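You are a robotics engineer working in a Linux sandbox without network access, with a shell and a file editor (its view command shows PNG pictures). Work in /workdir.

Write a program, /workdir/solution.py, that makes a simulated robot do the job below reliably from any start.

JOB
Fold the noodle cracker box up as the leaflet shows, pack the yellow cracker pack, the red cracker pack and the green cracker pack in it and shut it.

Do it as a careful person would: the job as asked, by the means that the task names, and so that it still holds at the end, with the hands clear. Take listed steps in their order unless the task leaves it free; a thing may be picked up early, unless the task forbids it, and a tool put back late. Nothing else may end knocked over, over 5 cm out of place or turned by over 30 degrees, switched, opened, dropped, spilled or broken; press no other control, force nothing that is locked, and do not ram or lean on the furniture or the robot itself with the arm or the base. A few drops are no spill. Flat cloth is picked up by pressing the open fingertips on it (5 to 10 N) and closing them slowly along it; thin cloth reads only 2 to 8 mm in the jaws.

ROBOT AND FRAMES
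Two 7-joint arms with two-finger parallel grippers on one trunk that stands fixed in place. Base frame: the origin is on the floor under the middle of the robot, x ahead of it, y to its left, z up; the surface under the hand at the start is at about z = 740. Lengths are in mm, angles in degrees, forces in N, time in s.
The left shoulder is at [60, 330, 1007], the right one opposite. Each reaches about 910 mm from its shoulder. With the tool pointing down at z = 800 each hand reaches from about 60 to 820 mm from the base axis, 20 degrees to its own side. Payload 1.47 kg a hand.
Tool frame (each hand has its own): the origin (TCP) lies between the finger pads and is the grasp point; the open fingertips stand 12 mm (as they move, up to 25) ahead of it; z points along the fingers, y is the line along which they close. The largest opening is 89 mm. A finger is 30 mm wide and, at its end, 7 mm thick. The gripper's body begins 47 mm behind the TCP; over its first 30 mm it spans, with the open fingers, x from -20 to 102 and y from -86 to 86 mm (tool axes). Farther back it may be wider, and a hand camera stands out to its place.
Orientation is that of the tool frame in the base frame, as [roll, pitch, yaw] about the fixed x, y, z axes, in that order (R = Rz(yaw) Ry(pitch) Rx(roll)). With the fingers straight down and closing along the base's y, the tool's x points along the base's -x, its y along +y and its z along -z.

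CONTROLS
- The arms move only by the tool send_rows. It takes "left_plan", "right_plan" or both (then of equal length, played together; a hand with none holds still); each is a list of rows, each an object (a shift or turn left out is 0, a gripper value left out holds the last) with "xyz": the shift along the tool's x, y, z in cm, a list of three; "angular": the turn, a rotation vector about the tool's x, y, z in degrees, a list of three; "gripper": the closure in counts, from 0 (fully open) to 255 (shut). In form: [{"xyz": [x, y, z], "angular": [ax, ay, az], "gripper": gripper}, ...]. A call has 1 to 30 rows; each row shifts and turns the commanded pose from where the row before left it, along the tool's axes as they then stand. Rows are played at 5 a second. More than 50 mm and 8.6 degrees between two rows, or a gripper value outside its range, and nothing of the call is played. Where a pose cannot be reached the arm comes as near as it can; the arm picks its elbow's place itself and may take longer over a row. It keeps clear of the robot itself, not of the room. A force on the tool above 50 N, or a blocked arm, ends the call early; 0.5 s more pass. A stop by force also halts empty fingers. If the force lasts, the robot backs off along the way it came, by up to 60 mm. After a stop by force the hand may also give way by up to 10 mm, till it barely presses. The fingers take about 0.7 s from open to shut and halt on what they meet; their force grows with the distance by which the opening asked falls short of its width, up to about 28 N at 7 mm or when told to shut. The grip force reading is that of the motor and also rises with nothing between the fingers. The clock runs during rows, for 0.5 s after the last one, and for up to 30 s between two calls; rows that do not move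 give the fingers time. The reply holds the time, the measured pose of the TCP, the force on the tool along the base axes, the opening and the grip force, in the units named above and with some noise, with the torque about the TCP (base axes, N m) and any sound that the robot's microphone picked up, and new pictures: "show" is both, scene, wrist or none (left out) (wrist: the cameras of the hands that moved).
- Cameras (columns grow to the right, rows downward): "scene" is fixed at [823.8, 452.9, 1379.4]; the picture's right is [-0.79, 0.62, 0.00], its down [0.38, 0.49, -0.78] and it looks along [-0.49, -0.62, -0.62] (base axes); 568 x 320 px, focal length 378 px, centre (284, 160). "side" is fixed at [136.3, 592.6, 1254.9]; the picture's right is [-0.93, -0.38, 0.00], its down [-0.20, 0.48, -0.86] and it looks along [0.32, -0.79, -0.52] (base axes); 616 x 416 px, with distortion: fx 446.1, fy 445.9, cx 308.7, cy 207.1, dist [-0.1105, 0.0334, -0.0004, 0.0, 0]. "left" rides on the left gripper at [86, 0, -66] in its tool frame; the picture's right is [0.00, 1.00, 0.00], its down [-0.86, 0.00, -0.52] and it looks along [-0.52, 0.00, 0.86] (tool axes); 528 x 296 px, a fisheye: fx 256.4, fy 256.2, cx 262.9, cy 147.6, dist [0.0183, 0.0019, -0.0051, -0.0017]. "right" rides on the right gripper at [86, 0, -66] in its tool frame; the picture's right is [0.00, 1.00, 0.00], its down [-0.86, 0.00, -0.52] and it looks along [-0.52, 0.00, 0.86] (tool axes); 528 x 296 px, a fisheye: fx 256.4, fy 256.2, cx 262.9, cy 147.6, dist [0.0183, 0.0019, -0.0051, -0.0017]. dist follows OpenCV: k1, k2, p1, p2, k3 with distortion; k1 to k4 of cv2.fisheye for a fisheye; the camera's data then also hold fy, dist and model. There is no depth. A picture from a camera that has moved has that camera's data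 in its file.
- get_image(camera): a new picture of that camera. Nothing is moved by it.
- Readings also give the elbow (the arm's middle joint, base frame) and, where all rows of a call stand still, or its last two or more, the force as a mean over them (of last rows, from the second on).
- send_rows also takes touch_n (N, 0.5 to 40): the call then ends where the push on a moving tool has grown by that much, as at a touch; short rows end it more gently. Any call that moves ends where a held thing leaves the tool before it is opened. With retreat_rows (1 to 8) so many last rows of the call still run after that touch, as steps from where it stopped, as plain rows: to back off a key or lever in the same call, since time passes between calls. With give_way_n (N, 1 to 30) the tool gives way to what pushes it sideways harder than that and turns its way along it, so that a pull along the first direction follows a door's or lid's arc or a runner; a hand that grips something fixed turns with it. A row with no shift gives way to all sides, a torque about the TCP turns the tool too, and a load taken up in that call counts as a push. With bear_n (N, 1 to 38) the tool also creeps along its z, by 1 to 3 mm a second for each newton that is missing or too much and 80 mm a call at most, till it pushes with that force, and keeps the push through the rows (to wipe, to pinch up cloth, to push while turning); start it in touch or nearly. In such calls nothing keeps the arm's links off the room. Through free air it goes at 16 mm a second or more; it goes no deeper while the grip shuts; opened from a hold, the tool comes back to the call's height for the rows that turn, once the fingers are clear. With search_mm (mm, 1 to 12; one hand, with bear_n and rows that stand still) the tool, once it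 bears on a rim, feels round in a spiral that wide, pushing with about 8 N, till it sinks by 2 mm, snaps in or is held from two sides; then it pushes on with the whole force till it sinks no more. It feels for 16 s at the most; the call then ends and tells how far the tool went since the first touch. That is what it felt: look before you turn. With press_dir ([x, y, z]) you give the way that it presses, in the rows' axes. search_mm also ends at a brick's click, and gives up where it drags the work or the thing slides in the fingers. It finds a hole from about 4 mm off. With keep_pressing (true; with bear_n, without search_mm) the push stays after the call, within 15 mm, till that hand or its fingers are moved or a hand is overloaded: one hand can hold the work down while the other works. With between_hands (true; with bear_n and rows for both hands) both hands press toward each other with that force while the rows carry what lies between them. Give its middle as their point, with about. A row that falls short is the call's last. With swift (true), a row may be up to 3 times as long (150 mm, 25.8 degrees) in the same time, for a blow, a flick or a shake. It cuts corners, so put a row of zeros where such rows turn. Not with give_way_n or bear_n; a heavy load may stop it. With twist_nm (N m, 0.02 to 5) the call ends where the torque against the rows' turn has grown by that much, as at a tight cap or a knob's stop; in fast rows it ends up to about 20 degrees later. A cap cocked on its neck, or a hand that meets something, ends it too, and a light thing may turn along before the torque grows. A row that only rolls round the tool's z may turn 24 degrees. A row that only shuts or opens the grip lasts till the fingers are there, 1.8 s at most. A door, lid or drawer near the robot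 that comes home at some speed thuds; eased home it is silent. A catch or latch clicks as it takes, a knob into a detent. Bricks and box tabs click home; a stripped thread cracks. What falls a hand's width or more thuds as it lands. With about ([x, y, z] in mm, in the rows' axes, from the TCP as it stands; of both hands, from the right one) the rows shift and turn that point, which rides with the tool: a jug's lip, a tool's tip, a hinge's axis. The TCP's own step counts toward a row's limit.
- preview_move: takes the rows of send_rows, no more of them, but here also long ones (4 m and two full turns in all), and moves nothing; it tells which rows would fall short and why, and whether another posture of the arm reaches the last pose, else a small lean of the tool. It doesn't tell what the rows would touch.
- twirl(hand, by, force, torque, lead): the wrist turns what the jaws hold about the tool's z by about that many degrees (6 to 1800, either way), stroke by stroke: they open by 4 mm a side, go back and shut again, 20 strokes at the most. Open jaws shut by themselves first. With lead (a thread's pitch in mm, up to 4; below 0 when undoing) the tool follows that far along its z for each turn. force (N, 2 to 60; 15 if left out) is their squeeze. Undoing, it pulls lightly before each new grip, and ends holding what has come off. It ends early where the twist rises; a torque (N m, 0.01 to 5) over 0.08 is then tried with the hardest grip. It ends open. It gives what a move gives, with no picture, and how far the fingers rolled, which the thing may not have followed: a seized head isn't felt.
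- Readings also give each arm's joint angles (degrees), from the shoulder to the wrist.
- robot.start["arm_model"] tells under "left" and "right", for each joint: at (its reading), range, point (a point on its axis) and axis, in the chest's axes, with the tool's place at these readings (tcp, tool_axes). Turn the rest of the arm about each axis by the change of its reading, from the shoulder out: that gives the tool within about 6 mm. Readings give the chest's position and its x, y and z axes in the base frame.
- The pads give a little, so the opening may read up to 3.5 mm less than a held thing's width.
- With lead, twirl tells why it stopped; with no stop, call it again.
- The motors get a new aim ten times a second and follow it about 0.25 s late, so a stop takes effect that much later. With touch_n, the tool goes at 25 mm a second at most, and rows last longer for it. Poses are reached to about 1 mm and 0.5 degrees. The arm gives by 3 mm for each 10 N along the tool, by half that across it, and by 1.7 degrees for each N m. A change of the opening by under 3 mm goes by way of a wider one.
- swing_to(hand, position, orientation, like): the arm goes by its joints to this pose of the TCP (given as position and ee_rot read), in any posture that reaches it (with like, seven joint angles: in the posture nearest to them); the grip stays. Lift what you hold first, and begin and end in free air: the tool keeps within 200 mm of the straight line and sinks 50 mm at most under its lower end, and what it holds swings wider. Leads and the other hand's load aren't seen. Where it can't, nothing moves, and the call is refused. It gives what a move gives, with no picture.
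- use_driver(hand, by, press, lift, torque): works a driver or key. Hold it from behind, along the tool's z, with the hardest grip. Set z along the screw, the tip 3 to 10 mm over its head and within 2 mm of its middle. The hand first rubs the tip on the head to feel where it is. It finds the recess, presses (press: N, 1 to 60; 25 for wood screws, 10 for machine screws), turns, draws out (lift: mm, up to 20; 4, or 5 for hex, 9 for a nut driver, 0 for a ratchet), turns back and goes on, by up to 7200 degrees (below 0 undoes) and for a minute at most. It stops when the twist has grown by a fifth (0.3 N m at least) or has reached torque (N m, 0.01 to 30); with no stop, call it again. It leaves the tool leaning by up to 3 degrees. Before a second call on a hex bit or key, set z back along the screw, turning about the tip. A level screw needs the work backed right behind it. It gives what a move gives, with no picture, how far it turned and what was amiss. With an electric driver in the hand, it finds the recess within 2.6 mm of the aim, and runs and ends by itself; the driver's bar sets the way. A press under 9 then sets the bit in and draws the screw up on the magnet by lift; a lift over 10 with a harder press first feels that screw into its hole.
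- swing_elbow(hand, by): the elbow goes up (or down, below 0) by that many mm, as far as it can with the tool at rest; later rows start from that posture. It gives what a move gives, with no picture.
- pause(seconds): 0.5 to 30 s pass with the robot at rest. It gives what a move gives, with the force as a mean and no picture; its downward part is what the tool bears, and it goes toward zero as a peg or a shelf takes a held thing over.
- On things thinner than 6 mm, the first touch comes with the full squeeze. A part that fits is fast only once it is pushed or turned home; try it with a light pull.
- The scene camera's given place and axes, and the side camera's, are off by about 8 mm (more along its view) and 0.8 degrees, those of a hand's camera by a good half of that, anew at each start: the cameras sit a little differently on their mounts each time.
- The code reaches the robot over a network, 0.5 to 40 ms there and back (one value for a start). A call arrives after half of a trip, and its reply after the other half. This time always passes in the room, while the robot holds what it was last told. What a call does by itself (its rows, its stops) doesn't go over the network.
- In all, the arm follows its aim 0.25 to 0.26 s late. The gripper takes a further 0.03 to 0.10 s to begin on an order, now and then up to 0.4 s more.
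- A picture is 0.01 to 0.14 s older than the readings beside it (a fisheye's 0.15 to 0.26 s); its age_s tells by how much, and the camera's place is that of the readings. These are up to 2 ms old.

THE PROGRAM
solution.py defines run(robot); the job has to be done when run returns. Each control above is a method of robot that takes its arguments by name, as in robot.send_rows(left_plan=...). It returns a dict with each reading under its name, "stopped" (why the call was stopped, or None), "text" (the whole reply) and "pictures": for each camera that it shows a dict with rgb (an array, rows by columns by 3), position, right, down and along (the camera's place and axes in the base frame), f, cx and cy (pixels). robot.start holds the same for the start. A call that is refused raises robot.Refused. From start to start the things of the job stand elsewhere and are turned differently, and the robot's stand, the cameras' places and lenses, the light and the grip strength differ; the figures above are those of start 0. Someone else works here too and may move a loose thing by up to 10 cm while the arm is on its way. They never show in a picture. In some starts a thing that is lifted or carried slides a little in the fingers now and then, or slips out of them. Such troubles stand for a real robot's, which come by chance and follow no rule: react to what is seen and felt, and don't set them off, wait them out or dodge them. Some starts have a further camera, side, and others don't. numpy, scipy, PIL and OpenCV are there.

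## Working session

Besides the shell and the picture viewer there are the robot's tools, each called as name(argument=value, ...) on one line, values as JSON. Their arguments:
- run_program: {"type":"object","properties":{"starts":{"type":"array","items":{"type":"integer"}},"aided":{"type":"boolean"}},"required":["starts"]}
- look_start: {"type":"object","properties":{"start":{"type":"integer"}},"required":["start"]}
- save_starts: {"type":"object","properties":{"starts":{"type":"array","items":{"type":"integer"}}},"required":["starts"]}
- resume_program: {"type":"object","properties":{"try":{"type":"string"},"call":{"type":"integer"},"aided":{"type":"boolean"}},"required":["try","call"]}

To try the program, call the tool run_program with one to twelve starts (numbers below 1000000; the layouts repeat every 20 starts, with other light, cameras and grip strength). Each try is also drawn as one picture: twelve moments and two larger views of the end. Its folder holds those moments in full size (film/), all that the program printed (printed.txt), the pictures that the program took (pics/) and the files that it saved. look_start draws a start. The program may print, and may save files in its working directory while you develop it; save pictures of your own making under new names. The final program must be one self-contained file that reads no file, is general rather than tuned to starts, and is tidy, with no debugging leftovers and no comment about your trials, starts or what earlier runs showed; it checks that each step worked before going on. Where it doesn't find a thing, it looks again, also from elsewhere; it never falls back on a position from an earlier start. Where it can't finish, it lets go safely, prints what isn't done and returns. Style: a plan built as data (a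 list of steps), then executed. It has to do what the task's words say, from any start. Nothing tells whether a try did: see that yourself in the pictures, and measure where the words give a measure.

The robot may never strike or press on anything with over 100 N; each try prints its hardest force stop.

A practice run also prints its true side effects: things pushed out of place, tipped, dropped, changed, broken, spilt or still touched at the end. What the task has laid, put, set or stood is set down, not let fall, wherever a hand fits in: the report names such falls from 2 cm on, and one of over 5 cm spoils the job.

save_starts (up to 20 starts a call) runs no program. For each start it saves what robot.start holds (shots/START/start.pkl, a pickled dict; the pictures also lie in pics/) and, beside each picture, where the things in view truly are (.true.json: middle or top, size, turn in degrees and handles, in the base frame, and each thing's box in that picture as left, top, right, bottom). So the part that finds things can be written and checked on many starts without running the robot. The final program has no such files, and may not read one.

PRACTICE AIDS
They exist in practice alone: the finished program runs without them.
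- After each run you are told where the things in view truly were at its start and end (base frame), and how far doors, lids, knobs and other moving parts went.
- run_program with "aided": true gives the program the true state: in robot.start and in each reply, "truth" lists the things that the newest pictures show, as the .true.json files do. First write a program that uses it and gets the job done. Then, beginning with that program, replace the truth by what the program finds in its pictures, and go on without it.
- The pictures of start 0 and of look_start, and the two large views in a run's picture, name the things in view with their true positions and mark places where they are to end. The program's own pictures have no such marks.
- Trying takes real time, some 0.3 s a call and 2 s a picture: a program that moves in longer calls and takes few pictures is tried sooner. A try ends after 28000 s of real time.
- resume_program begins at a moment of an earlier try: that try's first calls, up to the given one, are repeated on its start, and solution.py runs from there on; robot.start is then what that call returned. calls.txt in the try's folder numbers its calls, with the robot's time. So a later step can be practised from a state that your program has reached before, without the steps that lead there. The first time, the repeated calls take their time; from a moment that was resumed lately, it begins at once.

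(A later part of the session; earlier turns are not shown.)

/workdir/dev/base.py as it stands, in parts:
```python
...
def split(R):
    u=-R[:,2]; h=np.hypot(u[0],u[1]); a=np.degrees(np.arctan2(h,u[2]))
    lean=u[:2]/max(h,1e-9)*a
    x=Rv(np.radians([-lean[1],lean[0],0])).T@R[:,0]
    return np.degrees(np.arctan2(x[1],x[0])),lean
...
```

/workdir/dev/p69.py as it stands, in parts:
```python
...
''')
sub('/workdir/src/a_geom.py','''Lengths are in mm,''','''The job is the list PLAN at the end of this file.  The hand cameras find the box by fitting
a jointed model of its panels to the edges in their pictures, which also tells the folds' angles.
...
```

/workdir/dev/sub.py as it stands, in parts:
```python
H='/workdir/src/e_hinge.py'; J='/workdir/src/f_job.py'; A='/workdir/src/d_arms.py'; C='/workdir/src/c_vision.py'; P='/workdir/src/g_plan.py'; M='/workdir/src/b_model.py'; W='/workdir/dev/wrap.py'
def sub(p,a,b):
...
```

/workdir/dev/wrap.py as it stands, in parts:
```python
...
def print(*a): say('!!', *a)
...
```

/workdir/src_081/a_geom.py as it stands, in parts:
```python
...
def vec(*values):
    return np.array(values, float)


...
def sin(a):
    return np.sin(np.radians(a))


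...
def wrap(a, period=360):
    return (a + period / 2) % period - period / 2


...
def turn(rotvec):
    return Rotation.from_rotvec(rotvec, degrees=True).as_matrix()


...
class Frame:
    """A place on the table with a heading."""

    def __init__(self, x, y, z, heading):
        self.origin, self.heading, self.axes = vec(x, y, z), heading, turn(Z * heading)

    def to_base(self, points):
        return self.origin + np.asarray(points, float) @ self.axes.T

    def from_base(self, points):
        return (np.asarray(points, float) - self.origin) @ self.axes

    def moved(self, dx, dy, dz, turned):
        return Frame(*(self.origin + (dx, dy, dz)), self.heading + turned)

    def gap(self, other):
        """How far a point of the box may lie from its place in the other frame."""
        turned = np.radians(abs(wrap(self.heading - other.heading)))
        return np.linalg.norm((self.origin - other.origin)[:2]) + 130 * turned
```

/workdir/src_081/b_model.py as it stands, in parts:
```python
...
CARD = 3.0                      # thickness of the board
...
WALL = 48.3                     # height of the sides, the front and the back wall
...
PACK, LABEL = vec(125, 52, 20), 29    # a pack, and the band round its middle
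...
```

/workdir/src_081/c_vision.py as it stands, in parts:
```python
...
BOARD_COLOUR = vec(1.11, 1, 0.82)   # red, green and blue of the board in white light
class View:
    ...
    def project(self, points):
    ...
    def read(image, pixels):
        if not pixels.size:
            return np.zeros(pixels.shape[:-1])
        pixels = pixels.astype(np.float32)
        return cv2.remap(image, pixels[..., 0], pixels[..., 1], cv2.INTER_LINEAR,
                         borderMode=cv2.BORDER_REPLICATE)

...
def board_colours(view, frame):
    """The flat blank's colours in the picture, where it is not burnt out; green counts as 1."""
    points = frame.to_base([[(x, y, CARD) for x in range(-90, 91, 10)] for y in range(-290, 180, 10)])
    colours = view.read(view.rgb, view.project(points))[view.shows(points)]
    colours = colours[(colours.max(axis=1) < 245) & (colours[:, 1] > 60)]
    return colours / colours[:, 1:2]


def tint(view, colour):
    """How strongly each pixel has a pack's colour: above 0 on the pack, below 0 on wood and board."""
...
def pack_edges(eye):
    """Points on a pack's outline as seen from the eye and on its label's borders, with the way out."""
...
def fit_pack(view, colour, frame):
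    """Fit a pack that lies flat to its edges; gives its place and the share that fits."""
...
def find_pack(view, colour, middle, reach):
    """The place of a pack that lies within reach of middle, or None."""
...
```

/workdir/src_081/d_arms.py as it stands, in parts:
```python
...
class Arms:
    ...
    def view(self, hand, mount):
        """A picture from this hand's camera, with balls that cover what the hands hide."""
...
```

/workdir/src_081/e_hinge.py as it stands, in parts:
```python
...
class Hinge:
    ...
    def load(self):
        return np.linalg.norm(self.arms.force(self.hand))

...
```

```bash
cd /workdir; grep "held thing" runs/081_start10/log.txt | head -1 | sed -E 's/ box.*STOP/ STOP/' | cut -c1-150; W=150 ./l.sh 081_start276 21 'NS|FS|NFE|FFE|NBE|FBE|WT|BW|LID|NW|FWG|FL' | grep -E "fit|find|!!" | head -20; cat > dev/vl.py <<'P'
import pickle,cv2,numpy as np,sys
ims=[]
for S,col in ((1,'yellow'),(11,'yellow'),(17,'yellow'),(4,'yellow'),(10,'red')):
    V=pickle.load(open(f'/workdir/runs/081_start{S}/log.pkl','rb'))['views']
    k=[i for i,v in enumerate(V) if col in v['tpacks'] and v['tpacks'][col][1]>15]
    print(S,[(i,V[i]['where']) for i in k[:9]])
    for i in (k[0],k[1],k[2]):
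        im=cv2.imdecode(V[i]['picture']['rgb'],1)[...,::-1].copy(); cv2.putText(im,f'{S}:{i}',(5,18),0,0.6,(0,255,255),2); ims.append(cv2.resize(im,None,fx=.8,fy=.8))
cv2.imwrite('/workdir/pics/v.png',np.vstack([np.hstack(ims[i:i+3]) for i in range(0,len(ims),3)]))
P
python3 dev/vl.py; cat dev/evs.py; sed -n 1,40p src/b_model.py
```

```text
235  312 fold_ear:1390    L[92.9 58.9 18.3] F[1.8 3.4 0.3] w15 STOP row 6 (left hand): the held thing left the tool; the comman
669 902 find_box:1079 L[28.2 111.3 137.5] F[-0.8 0.1 0. ] w62 box[0.1 1.1]0
670 903 find_box:1079 L[28.1 111.3 137.8] F[0.1 -0.1 0. ] w62 box[0.1 1.1]0
 V69 fit green at[275.8 159.3 0. ] err[0.4 0.8 0. ]-0.1 tilt0 share 0.98
 V69 fit green at[275.8 159.3 0. ] err[0.4 0.8 0. ]-0.1 tilt0 share 0.97
 V70 fit green at[276. 159.6 0. ] err[-0.1 0.7 0. ]-0.3 tilt0 share 0.99
 V70 fit green at[276. 159.6 0. ] err[-0.1 0.7 0. ]-0.3 tilt0 share 0.99
 V71 fit green at[2.7 -3.1 65. ] err[-1.7 0.1 -2. ]-0.5 tilt0 share 0.92
 V72 fit green at[0.2 -3.3 3. ] err[0.7 0.6 0. ]-0.1 tilt0 share 1.00
 V72 fit green at[0.2 -3.3 3. ] err[0.7 0.6 0. ]-0.1 tilt0 share 1.00
1 [(55, '_carry_pack:1983'), (56, 'find_box:1080'), (57, 'find_box:1080'), (58, 'pack_is_the:1558'), (59, 'search_pack:1130'), (60, 'search_pack:1130'), (61, 'search_pack:1130'), (62, 'search_pack:1130'), (63, 'find_box:1080')]
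11 [(55, '_carry_pack:1983'), (56, 'find_box:1080'), (57, 'find_box:1080'), (58, 'pack_is_the:1558'), (59, 'search_pack:1130'), (60, 'search_pack:1130'), (61, 'search_pack:1130'), (62, 'search_pack:1130'), (63, 'find_box:1080')]
17 [(55, '_carry_pack:1983'), (56, 'find_box:1080'), (57, 'find_box:1080'), (58, 'pack_is_the:1558'), (59, 'search_pack:1130'), (60, 'search_pack:1130'), (61, 'search_pack:1130'), (62, 'search_pack:1130'), (63, 'find_box:1080')]
4 [(55, '_carry_pack:1983'), (56, 'find_box:1080'), (57, 'find_box:1080'), (58, 'pack_is_the:1558'), (59, 'search_pack:1130'), (60, 'search_pack:1130'), (61, 'search_pack:1130'), (62, 'search_pack:1130'), (63, 'find_box:1080')]
10 [(73, '_carry_pack:1983'), (74, 'find_box:1080'), (75, 'find_box:1080'), (76, 'pack_is_the:1558'), (77, 'search_pack:1130'), (78, 'search_pack:1130'), (79, 'search_pack:1130'), (80, 'search_pack:1130'), (81, 'find_box:1080')]
# see_pack on all logged pack views (tracking mode), with the expected place perturbed
exec(open('/workdir/dev/col.py').read().split("if __name__")[0])
rng=np.random.default_rng(1); tot=0; errs=[]; sh=[]
def see(view,colour,last,reach):
    place, share = fit_pack(view, colour, last)
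    if share < 0.85:
        place = find_pack(view, colour, last.origin, reach) or (share > 0.7 and place)
    return place and fit_pack(view,colour,place)[0]
for run in sorted(glob.glob('/workdir/runs/'+sys.argv[1]+'_*')):
    run=run.split('/')[-1]; ds=load(run); b=[BOARD_COLOUR]*10
    for d in ds:
        if d['hand']!='left': continue
        if not any(d['folds'].values()): b+=list(board_colours(d['view'],d['T'] or d['F']))
        d['view'].gains=BOARD_COLOUR/np.median(b,axis=0)
        if not d['where'].startswith(('pick_pack','look_at','see_pack','carry')): continue
        v=d['view']
        for c,(p,t) in d['tpacks'].items():
            f=Frame(*p)
            if t>3: continue
            cs=f.to_base([(x,y,20) for x in(-50,0,50) for y in (-20,20)])
            if v.shows(cs).sum()<4 or np.linalg.norm((f.origin-v.eye)[:2])>150: continue
            for s in (3,10,30):
                a=rng.uniform(0,360); last=f.moved(s*cos(a),s*sin(a),0,rng.normal()*s/5)
                g=see(v,c,last,120); tot+=1
                if not g: print(run,d['i'],d['where'],c,s,'none',v.shows(cs).sum()); continue
                e=f.from_base(g.origin)[:2]; errs.append(e); sh.append((fit_pack(v,c,g)[1],c,d["where"][:4],run,d["i"]))
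                if np.abs(e).max()>4 or abs(wrap(g.heading-f.heading,180))>3: print(run,d['i'],d['where'],c,s,'WRONG',e,wrap(g.heading-f.heading,180).round(1))
print(tot,np.std(errs,0))
for c in PACK_COLOURS:
    for w in ('pick','look','carr'): print(c,w,np.percentile([s[0] for s in sh if s[1]==c and s[2]==w],[0,5,25,50]))
print(np.percentile(np.abs(errs),[50,90,97],axis=0))

# --------------------------------------------------------------- the box

CARD = 3.0                      # thickness of the board
SIDE_X, FRONT_Y = 101.5, 86.5   # the floor's creases
WALL = 48.3                     # height of the sides, the front and the back wall
TOP_Y, INNER_Y = 134.8, 141.9   # the creases of the wall top
INNER = 46.3                    # height of the inner wall, without its tabs
EAR_Y = 83.3                    # the creases of the ears
LID_X, LID_Y, FLAP_Y = 97.0, -134.8, -297.7
WING, FLAP = 40.4, 40.7
PACK, LABEL = vec(125, 52, 20), 29    # a pack, and the band round its middle
PACK_COLOURS = ('yellow', 'red', 'green')

Panel = namedtuple('Panel', 'parent crease out outline')


def strip(half_width, y0, y1):
    return [(-half_width, y0), (half_width, y0), (half_width, y1), (-half_width, y1)]


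def make_panels():
    """Each panel of the flat blank: a point on its crease, the way out from it, its outline."""
    panels = {
        'floor': Panel(None, None, None, strip(SIDE_X, -FRONT_Y, FRONT_Y)),
        'front wall': Panel('floor', Y * FRONT_Y, Y, strip(SIDE_X, FRONT_Y, TOP_Y)),
        'wall top': Panel('front wall', Y * TOP_Y, Y, strip(98.8, TOP_Y, INNER_Y)),
        'inner wall': Panel('wall top', Y * INNER_Y, Y,
                            [(-98.8, INNER_Y), (98.8, INNER_Y),
                             (96.2, INNER_Y + INNER), (-96.2, INNER_Y + INNER)]),
        'back wall': Panel('floor', -Y * FRONT_Y, -Y, strip(SIDE_X, LID_Y, -FRONT_Y)),
        'lid': Panel('back wall', Y * LID_Y, -Y, strip(LID_X, FLAP_Y, LID_Y)),
        'flap': Panel('lid', Y * FLAP_Y, -Y,
                      [(-93, FLAP_Y), (93, FLAP_Y), (82, FLAP_Y - FLAP), (-82, FLAP_Y - FLAP)]),
    }
    rim = SIDE_X + WALL
    wing = [(0, 6), (10.5, 9.5), (21, 18), (32.5, 33.5), (WING, 49.5), (WING, 142), (0, 157.3)]
    shapes = [
        ('side', 'floor', (SIDE_X, 0), (1, 0),
         [(SIDE_X, -EAR_Y), (rim, -EAR_Y), (rim, EAR_Y), (SIDE_X, EAR_Y)]),
```

View /workdir/pics/v.png

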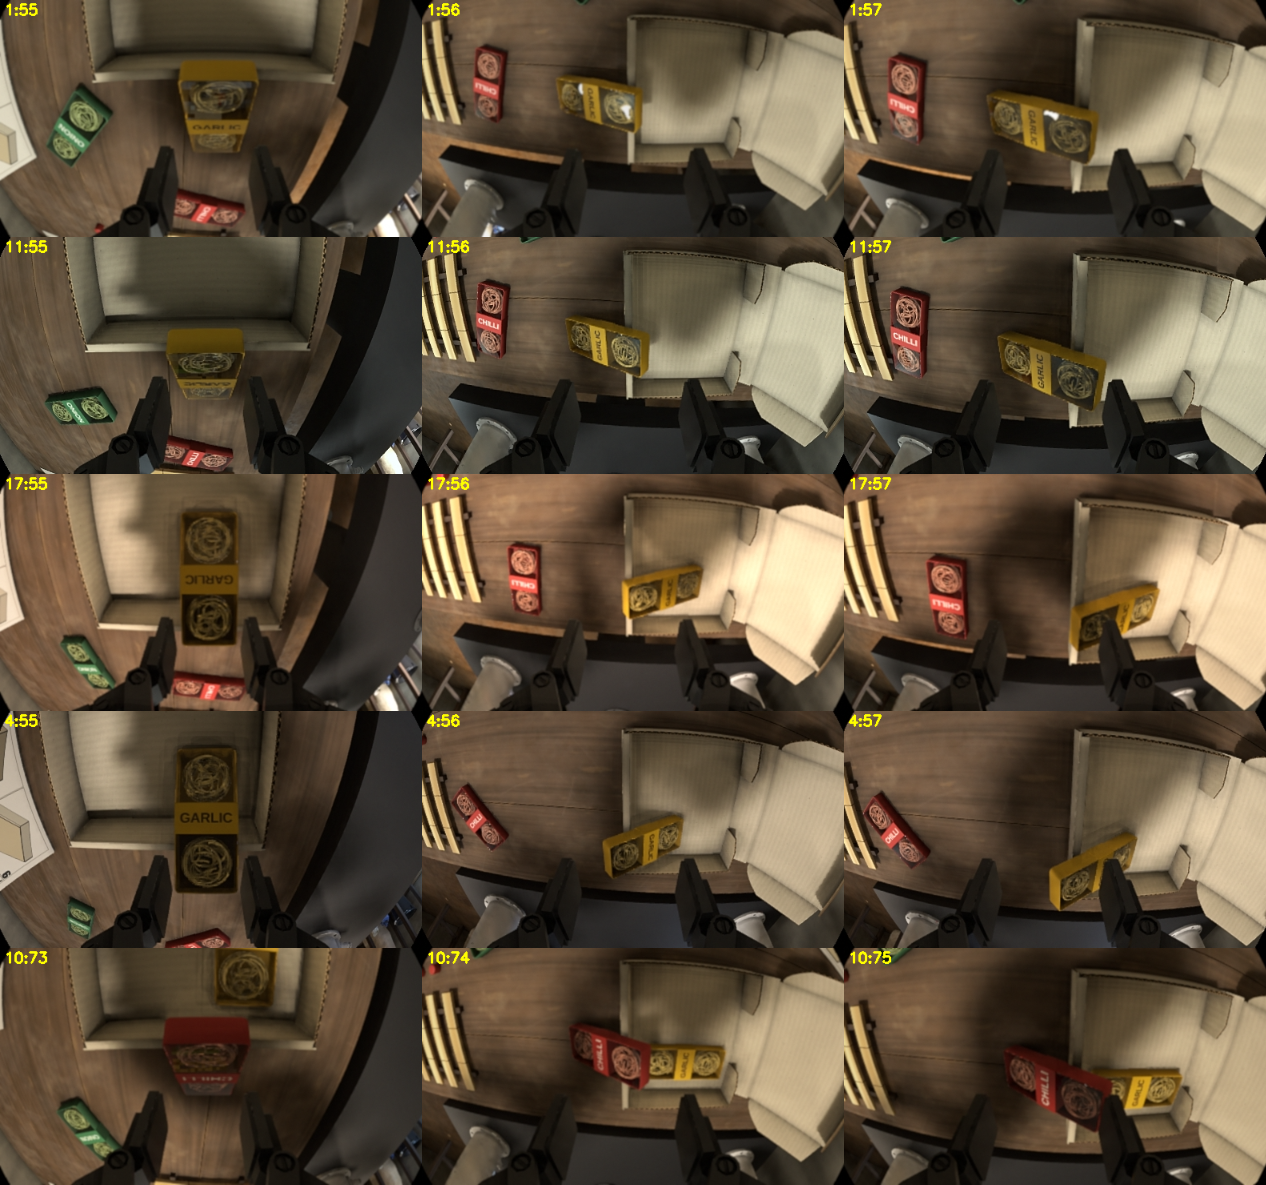

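```bash
cd /workdir; python3 - <<'P'
def edit(f,pairs):
    s=open(f).read()
    for a,b in pairs:
        assert s.count(a)==1,(s.count(a),a)
        s=s.replace(a,b)
    open(f,'w').write(s)
edit('src/a_geom.py',[('''    """A place on the table with a heading."""

    def __init__(self, x, y, z, heading):
        self.origin, self.heading, self.axes = vec(x, y, z), heading, turn(Z * heading)
''','''    """A place with a heading, which may point downhill by a pitch."""

    def __init__(self, x, y, z, heading, pitch=0):
        self.origin, self.heading, self.pitch = vec(x, y, z), heading, pitch
        self.axes = turn(Z * heading) @ turn(Y * pitch)
'''),("self.heading + turned)\n","self.heading + turned, self.pitch)\n")])
open('src/c_vision.py','a').write('''

def leaning(box, x, pitch, turned):
    """A pack across the front wall at x, its low end outside the box, or inside for a pitch below 0."""
    side, rim = np.sign(pitch), WALL + CARD / 2
    slope = Frame(x, 83 + 5 * side, rim, 90 * side + turned, abs(pitch))
    to_ground = (rim - CARD * (side < 0)) / sin(slope.pitch)
    middle = slope.to_base(X * (to_ground - PACK[0] / 2))
    return Frame(*box.to_base(middle), box.heading + slope.heading, slope.pitch)


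def find_leaning_pack(view, colour, box):
    """The place of a pack that leans on the box's front wall, or None."""
    image = np.clip(cv2.dilate(tint(view, colour), np.ones((2, 2))), 0, 50) / 50
    edges, outs = pack_edges(Z)
    samples = np.array([edges[:64] - 3 * outs[:64], edges[:64] + 14 * outs[:64] - Z * PACK[2] / 2])
    places, guesses = np.arange(-84, 85, 4), []
    for pitch in (*range(-44, -21, 2), *range(22, 45, 2)):
        for turned in range(-32, 33, 8):
            points = leaning(box, 0, pitch, turned).to_base(samples)[:, None] + np.outer(
                places, box.axes[:, 0])[:, None]
            rim, beside = (np.mean(view.read(image, view.project(p)), axis=1) for p in points)
            guesses.append((max(rim - beside), places[np.argmax(rim - beside)], pitch, turned))
    found, least = None, 0.63
    for score, *guess in sorted(guesses)[-8:]:
        start = leaning(box, *guess)
        frame, share = fit_pack(view, colour, start)
        if score > 0.25 and share > least and abs(box.from_base(frame.origin) - box.from_base(start.origin))[1] < 6:
            found, least = frame, share
    return found
''')
P
cat dev/col.py | head -30; cat > dev/evl.py <<'P'
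exec(open('/workdir/dev/col.py').read().split("if __name__")[0])
import time
np.set_printoptions(suppress=True,precision=1)
fp=neg=0
for run in sorted(glob.glob('/workdir/runs/'+sys.argv[1]+'_*')):
    run=run.split('/')[-1]; ds=load(run); b=[BOARD_COLOUR]*10; seen={}
    for d in ds:
        if d['hand']!='left': continue
        if not any(d['folds'].values()): b+=list(board_colours(d['view'],d['T'] or d['F']))
        v=d['view']; v.gains=BOARD_COLOUR/np.median(b,axis=0)
        if d['folds']['lid']<10 or d['folds']['lid']>60: continue
        for c,(p,t) in d['tpacks'].items():
            box=d['F']; loc=box.from_base(Frame(*p).origin)
            if t>15:
                seen[c]=seen.get(c,0)+1
                if seen[c]>5 or len(sys.argv)>2: continue
                t0=time.time(); f=find_leaning_pack(v,c,box)
                if not f: print(run,d['i'],d['where'][:9],c,'none'); continue
                e=box.from_base(f.to_base(Z*10))-(loc+Z*10); flat=find_pack(v,c,f.origin*(1,1,0)+Z*740,120)
                print(run,d['i'],d['where'][:9],c,'err',e,round(wrap(f.heading-p[3],180),1),'pitch',f.pitch,t,'share %.2f'%fit_pack(v,c,f)[1],'flat',flat and round(fit_pack(v,c,flat)[1],2),'%.1fs'%(time.time()-t0))
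            elif len(sys.argv)>2 and loc[1]<230 and abs(loc[0])<130 and t<3 and loc[2]<10 and not d['where'].startswith('carry'):
                f=find_leaning_pack(v,c,box); neg+=1
                if f: fp+=1; print('FALSE',run,d['i'],d['where'][:9],c,loc,f.pitch,'share %.2f'%fit_pack(v,c,f)[1],'flat %.2f'%fit_pack(v,c,Frame(*p))[1])
print(fp,'of',neg)
P
python3 dev/evl.py 081
```

```text
exec(open('/workdir/dev/vt.py').read())
import json,os
def shots():
    for s in sorted(int(x) for x in os.listdir('/workdir/shots')):
        st=pickle.load(open(f'/workdir/shots/{s}/start.pkl','rb'))
        th={}
        for cam in ('scene','side','right','left'):
            f=f'/workdir/shots/{s}/pics/000_{cam}.true.json'
            if os.path.exists(f):
                for t in json.load(open(f))['things']: th.setdefault(t['name'],t)
        b=th['noodle cracker box']; T=Frame(*b['centre'][:2],740,b['yaw']%360-180)
        packs={c:Frame(*th[c+' cracker pack']['centre'][:2],740,th[c+' cracker pack']['yaw']) for c in PACK_COLOURS if c+' cracker pack' in th}
        yield s,st,T,packs
def sample(v,pts):
    ok=v.shows(pts); px=v.project(pts)[ok]
    return v.rgb[np.int32(px[:,1]+.5),np.int32(px[:,0]+.5)]
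if __name__=='__main__':
  for s,st,T,packs in shots():
    line=f'{s:3d}'
    for hand in ('left','right'):
        v=View(hand,st['pictures'][hand],[],None)
        g=np.array([(x,y,3) for x in range(-90,91,10) for y in range(-250,170,10)],float)
        c=sample(v,T.to_base(g))
        if len(c): m=np.median(c,0); line+=f' {hand[0]} n{len(c):3d} G{m[1]:4.0f} r/g {m[0]/m[1]:.2f} b/g {m[2]/m[1]:.2f} sat{np.mean(c.max(1)>250):.2f}'
    gaps=[]
    for a in packs:
        pts=[packs[a].to_base([(x,sg*26,0) for x in (-15,0,15)]) for sg in (1,-1)]
        for p in pts:
            d=999
            for b in packs:
081_start1 55 _carry_pa yellow err [-0.6 -0.6  0.9] 0.1 pitch 30 29 share 0.90 flat None 0.3s
081_start1 56 find_box: yellow err [-2.   1.  -0.8] -0.7 pitch 28 29 share 0.91 flat None 0.3s
081_start1 57 find_box: yellow err [-0.9  0.6 -0.8] 0.6 pitch 28 29 share 0.91 flat None 0.3s
081_start1 58 pack_is_t yellow err [ 0.2  0.1 -0.8] 0.3 pitch 28 29 share 1.00 flat None 0.3s
081_start1 59 search_pa yellow err [ 0.5  3.5 -0.8] 0.5 pitch 28 29 share 0.77 flat None 0.3s
081_start10 73 _carry_pa red err [-0.5 -1.3  1.8] -0.0 pitch 40 38 share 0.82 flat None 0.3s
081_start10 74 find_box: red err [ 0.8 -0.4  3.3] -1.2 pitch 42 38 share 0.71 flat None 0.3s
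081_start10 75 find_box: red err [-0.1 -1.5  0.4] -1.6 pitch 38 38 share 0.80 flat None 0.3s
081_start10 76 pack_is_t red none
081_start10 77 search_pa red err [-0.3  2.3  0.4] 0.3 pitch 38 38 share 0.80 flat 0.65 0.3s
081_start11 55 _carry_pa yellow err [-1.2  0.5  0.2] 0.2 pitch 34 34 share 0.82 flat None 0.3s
081_start11 56 find_box: yellow err [-1.3  0.5  0.2] 0.6 pitch 34 34 share 0.94 flat None 0.3s
081_start11 57 find_box: yellow err [-1.  -0.1  0.2] 1.3 pitch 34 34 share 0.93 flat None 0.3s
081_start11 58 pack_is_t yellow err [ 0.7  0.7 -1.4] 0.5 pitch 32 34 share 1.00 flat None 0.3s
081_start11 59 search_pa yellow err [-1.3  1.2  0.2] 0.2 pitch 34 34 share 0.88 flat None 0.3s
081_start14 55 _carry_pa yellow err [-0.9  0.2  0.6] 0.2 pitch 24 23 share 0.92 flat None 0.3s
081_start14 56 find_box: yellow err [-1.5  0.1  0.6] 1.1 pitch 24 23 share 0.96 flat None 0.3s
081_start14 57 find_box: yellow err [-1.7 -0.4  0.6] 0.8 pitch 24 23 share 0.92 flat None 0.3s
081_start14 58 pack_is_t yellow err [-0.8  0.5  0.6] -0.1 pitch 24 23 share 0.95 flat None 0.3s
081_start14 59 search_pa yellow err [0.1 1.  0.6] -0.1 pitch 24 23 share 0.91 flat None 0.3s
081_start17 55 _carry_pa yellow err [ 0.7  1.  -0.6] -0.2 pitch 26 26 share 0.98 flat None 0.3s
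081_start17 56 find_box: yellow err [ 2.   2.  -0.6] 0.6 pitch 26 26 share 0.98 flat None 0.3s
081_start17 57 find_box: yellow err [ 1.4  1.  -0.6] 0.7 pitch 26 26 share 0.93 flat None 0.3s
081_start17 58 pack_is_t yellow none
081_start17 59 search_pa yellow err [-0.6  4.9  1.2] 0.7 pitch 28 26 share 0.86 flat None 0.3s
081_start4 55 _carry_pa yellow err [-0.3  0.9 -0.8] -0.4 pitch 34 35 share 0.92 flat None 0.3s
081_start4 56 find_box: yellow err [1.2 1.  2.4] -2.0 pitch 38 35 share 1.00 flat None 0.3s
081_start4 57 find_box: yellow err [0.7 0.7 0.8] -1.2 pitch 36 35 share 0.88 flat None 0.3s
081_start4 58 pack_is_t yellow none
081_start4 59 search_pa yellow err [0.4 2.4 0.8] -0.1 pitch 36 35 share 0.94 flat None 0.3s
081_start4 98 _carry_pa red none
081_start4 99 find_box: red err [ 0.3  0.7 -0.6] -1.4 pitch 26 26 share 0.94 flat None 0.3s
081_start4 100 find_box: red err [-0.   1.  -0.6] -1.0 pitch 26 26 share 1.00 flat None 0.3s
081_start4 101 pack_is_t red err [-0.3  2.1 -0.6] -0.4 pitch 26 26 share 0.81 flat None 0.3s
081_start4 102 search_pa red err [-1.3  2.1 -0.6] -0.2 pitch 26 26 share 0.92 flat 0.68 0.3s
0 of 0
```

```bash
cd /workdir; ls; wc -l src/*.py solution.py; diff -r src src_081
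```

```text
__pycache__
dev
l.sh
log.txt
mk.sh
mkx.sh
pics
r.sh
runs
s.sh
shots
solution.py
src
src_052
src_053
src_055
src_056
src_057
src_067
src_069
src_074
src_076
src_081
start0
   101 src/a_geom.py
   115 src/b_model.py
   390 src/c_vision.py
   267 src/d_arms.py
   139 src/e_hinge.py
   793 src/f_job.py
    62 src/g_plan.py
  1839 solution.py
  3706 total
diff -r src/a_geom.py src_081/a_geom.py
82c82
<     """A place with a heading, which may point downhill by a pitch."""
---
>     """A place on the table with a heading."""
84,86c84,85
<     def __init__(self, x, y, z, heading, pitch=0):
<         self.origin, self.heading, self.pitch = vec(x, y, z), heading, pitch
<         self.axes = turn(Z * heading) @ turn(Y * pitch)
---
>     def __init__(self, x, y, z, heading):
>         self.origin, self.heading, self.axes = vec(x, y, z), heading, turn(Z * heading)
95c94
<         return Frame(*(self.origin + (dx, dy, dz)), self.heading + turned, self.pitch)
---
>         return Frame(*(self.origin + (dx, dy, dz)), self.heading + turned)
diff -r src/c_vision.py src_081/c_vision.py
361,390d360
< 
< 
< def leaning(box, x, pitch, turned):
<     """A pack across the front wall at x, its low end outside the box, or inside for a pitch below 0."""
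<     side, rim = np.sign(pitch), WALL + CARD / 2
<     slope = Frame(x, 83 + 5 * side, rim, 90 * side + turned, abs(pitch))
<     to_ground = (rim - CARD * (side < 0)) / sin(slope.pitch)
<     middle = slope.to_base(X * (to_ground - PACK[0] / 2))
<     return Frame(*box.to_base(middle), box.heading + slope.heading, slope.pitch)
< 
< 
< def find_leaning_pack(view, colour, box):
<     """The place of a pack that leans on the box's front wall, or None."""
<     image = np.clip(cv2.dilate(tint(view, colour), np.ones((2, 2))), 0, 50) / 50
<     edges, outs = pack_edges(Z)
<     samples = np.array([edges[:64] - 3 * outs[:64], edges[:64] + 14 * outs[:64] - Z * PACK[2] / 2])
<     places, guesses = np.arange(-84, 85, 4), []
<     for pitch in (*range(-44, -21, 2), *range(22, 45, 2)):
<         for turned in range(-32, 33, 8):
<             points = leaning(box, 0, pitch, turned).to_base(samples)[:, None] + np.outer(
<                 places, box.axes[:, 0])[:, None]
<             rim, beside = (np.mean(view.read(image, view.project(p)), axis=1) for p in points)
<             guesses.append((max(rim - beside), places[np.argmax(rim - beside)], pitch, turned))
<     found, least = None, 0.63
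<     for score, *guess in sorted(guesses)[-8:]:
<         start = leaning(box, *guess)
<         frame, share = fit_pack(view, colour, start)
<         if score > 0.25 and share > least and abs(box.from_base(frame.origin) - box.from_base(start.origin))[1] < 6:
<             found, least = frame, share
<     return found
```

```bash
cd /workdir; cat dev/evl.py; cat dev/x31.py; cat mk.sh
```

```text
exec(open('/workdir/dev/col.py').read().split("if __name__")[0])
import time
np.set_printoptions(suppress=True,precision=1)
fp=neg=0
for run in sorted(glob.glob('/workdir/runs/'+sys.argv[1]+'_*')):
    run=run.split('/')[-1]; ds=load(run); b=[BOARD_COLOUR]*10; seen={}
    for d in ds:
        if d['hand']!='left': continue
        if not any(d['folds'].values()): b+=list(board_colours(d['view'],d['T'] or d['F']))
        v=d['view']; v.gains=BOARD_COLOUR/np.median(b,axis=0)
        if d['folds']['lid']<10 or d['folds']['lid']>60: continue
        for c,(p,t) in d['tpacks'].items():
            box=d['F']; loc=box.from_base(Frame(*p).origin)
            if t>15:
                seen[c]=seen.get(c,0)+1
                if seen[c]>5 or len(sys.argv)>2: continue
                t0=time.time(); f=find_leaning_pack(v,c,box)
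                if not f: print(run,d['i'],d['where'][:9],c,'none'); continue
                e=box.from_base(f.to_base(Z*10))-(loc+Z*10); flat=find_pack(v,c,f.origin*(1,1,0)+Z*740,120)
                print(run,d['i'],d['where'][:9],c,'err',e,round(wrap(f.heading-p[3],180),1),'pitch',f.pitch,t,'share %.2f'%fit_pack(v,c,f)[1],'flat',flat and round(fit_pack(v,c,flat)[1],2),'%.1fs'%(time.time()-t0))
            elif len(sys.argv)>2 and loc[1]<230 and abs(loc[0])<130 and t<3 and loc[2]<10 and not d['where'].startswith('carry'):
                f=find_leaning_pack(v,c,box); neg+=1
                if f: fp+=1; print('FALSE',run,d['i'],d['where'][:9],c,loc,f.pitch,'share %.2f'%fit_pack(v,c,f)[1],'flat %.2f'%fit_pack(v,c,Frame(*p))[1])
print(fp,'of',neg)

# ---- injected slips late in the carry (first attempt for each pack)
DROPS = {(566, 61): (120, 50, 30), (585, 274): (60, 130, 0), (550, 171): (0, 100, 60), (568, 142): (85, 20, 110),
         (598, 181): (145, 70, 140), (571, 149): (35, 0, 85), (663, 73): (None, None, None)}
_done = set(); _carry = Job.carry_pack; _key = []
def _carry_pack(self, colour, taken, slot):
    y = DROPS[_key[0]][list(('yellow', 'red', 'green')).index(colour)]
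    if y is None or colour in _done: return _carry(self, colour, taken, slot)
    _done.add(colour); arms = self.arms
    over = shifted(slot, Z * 62); way = [shifted(taken, Z * 34)]
    def at(y): 
        part = (taken.tip[1] - y) / (taken.tip[1] - slot.tip[1]); return way[0].tip + (slot.tip - taken.tip) * (part, part, 0)
    if taken.tip[1] > 215: way.append(over._replace(tip=at(190)))
    arms.go('left', *way, at_height(way[-1], over.tip[2]), at_height(over._replace(tip=at(y)), over.tip[2]), step=25, settle=1, carrying=True)
    arms.grip('left', 64); arms.rise('left', 110); arms.grip('left', 44); self.view('left')
    f, t = _D.packs[colour]; say('DROPPED', colour, y, arms.frame.from_base(f.origin), round(wrap(f.heading - arms.frame.heading - 90, 180)), 'tilt', t)
    raise Trouble('INJECTED slip')
Job.carry_pack = _carry_pack
_search = Job.search_packs
def _search_packs(self, colours):
    _search(self, colours)
    if not _key: _key.append(min(DROPS, key=lambda k: np.hypot(*(self.packs['green'].origin[:2] - k))))
Job.search_packs = _search_packs
#!/bin/bash
# ./mk.sh            final build;   ./mk.sh dev CRUTCH LAST ATTEMPTS [RESUME]
cd /workdir; python3 - "$@" <<'P'
import sys,glob
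s='\n'.join(open(f).read().rstrip('\n')+'\n' for f in sorted(glob.glob('src/*.py')))
a=sys.argv[1:]
if a: s+=f"\nCRUTCH, LAST, ATTEMPTS, RESUME = {a[1]}, {a[2]}, {a[3]}, '{a[4] if len(a)>4 else ''}'\n"+open('dev/wrap.py').read()
open('solution.py','w').write(s); compile(s,'solution.py','exec'); print(len(s.splitlines()),'lines')
P
```

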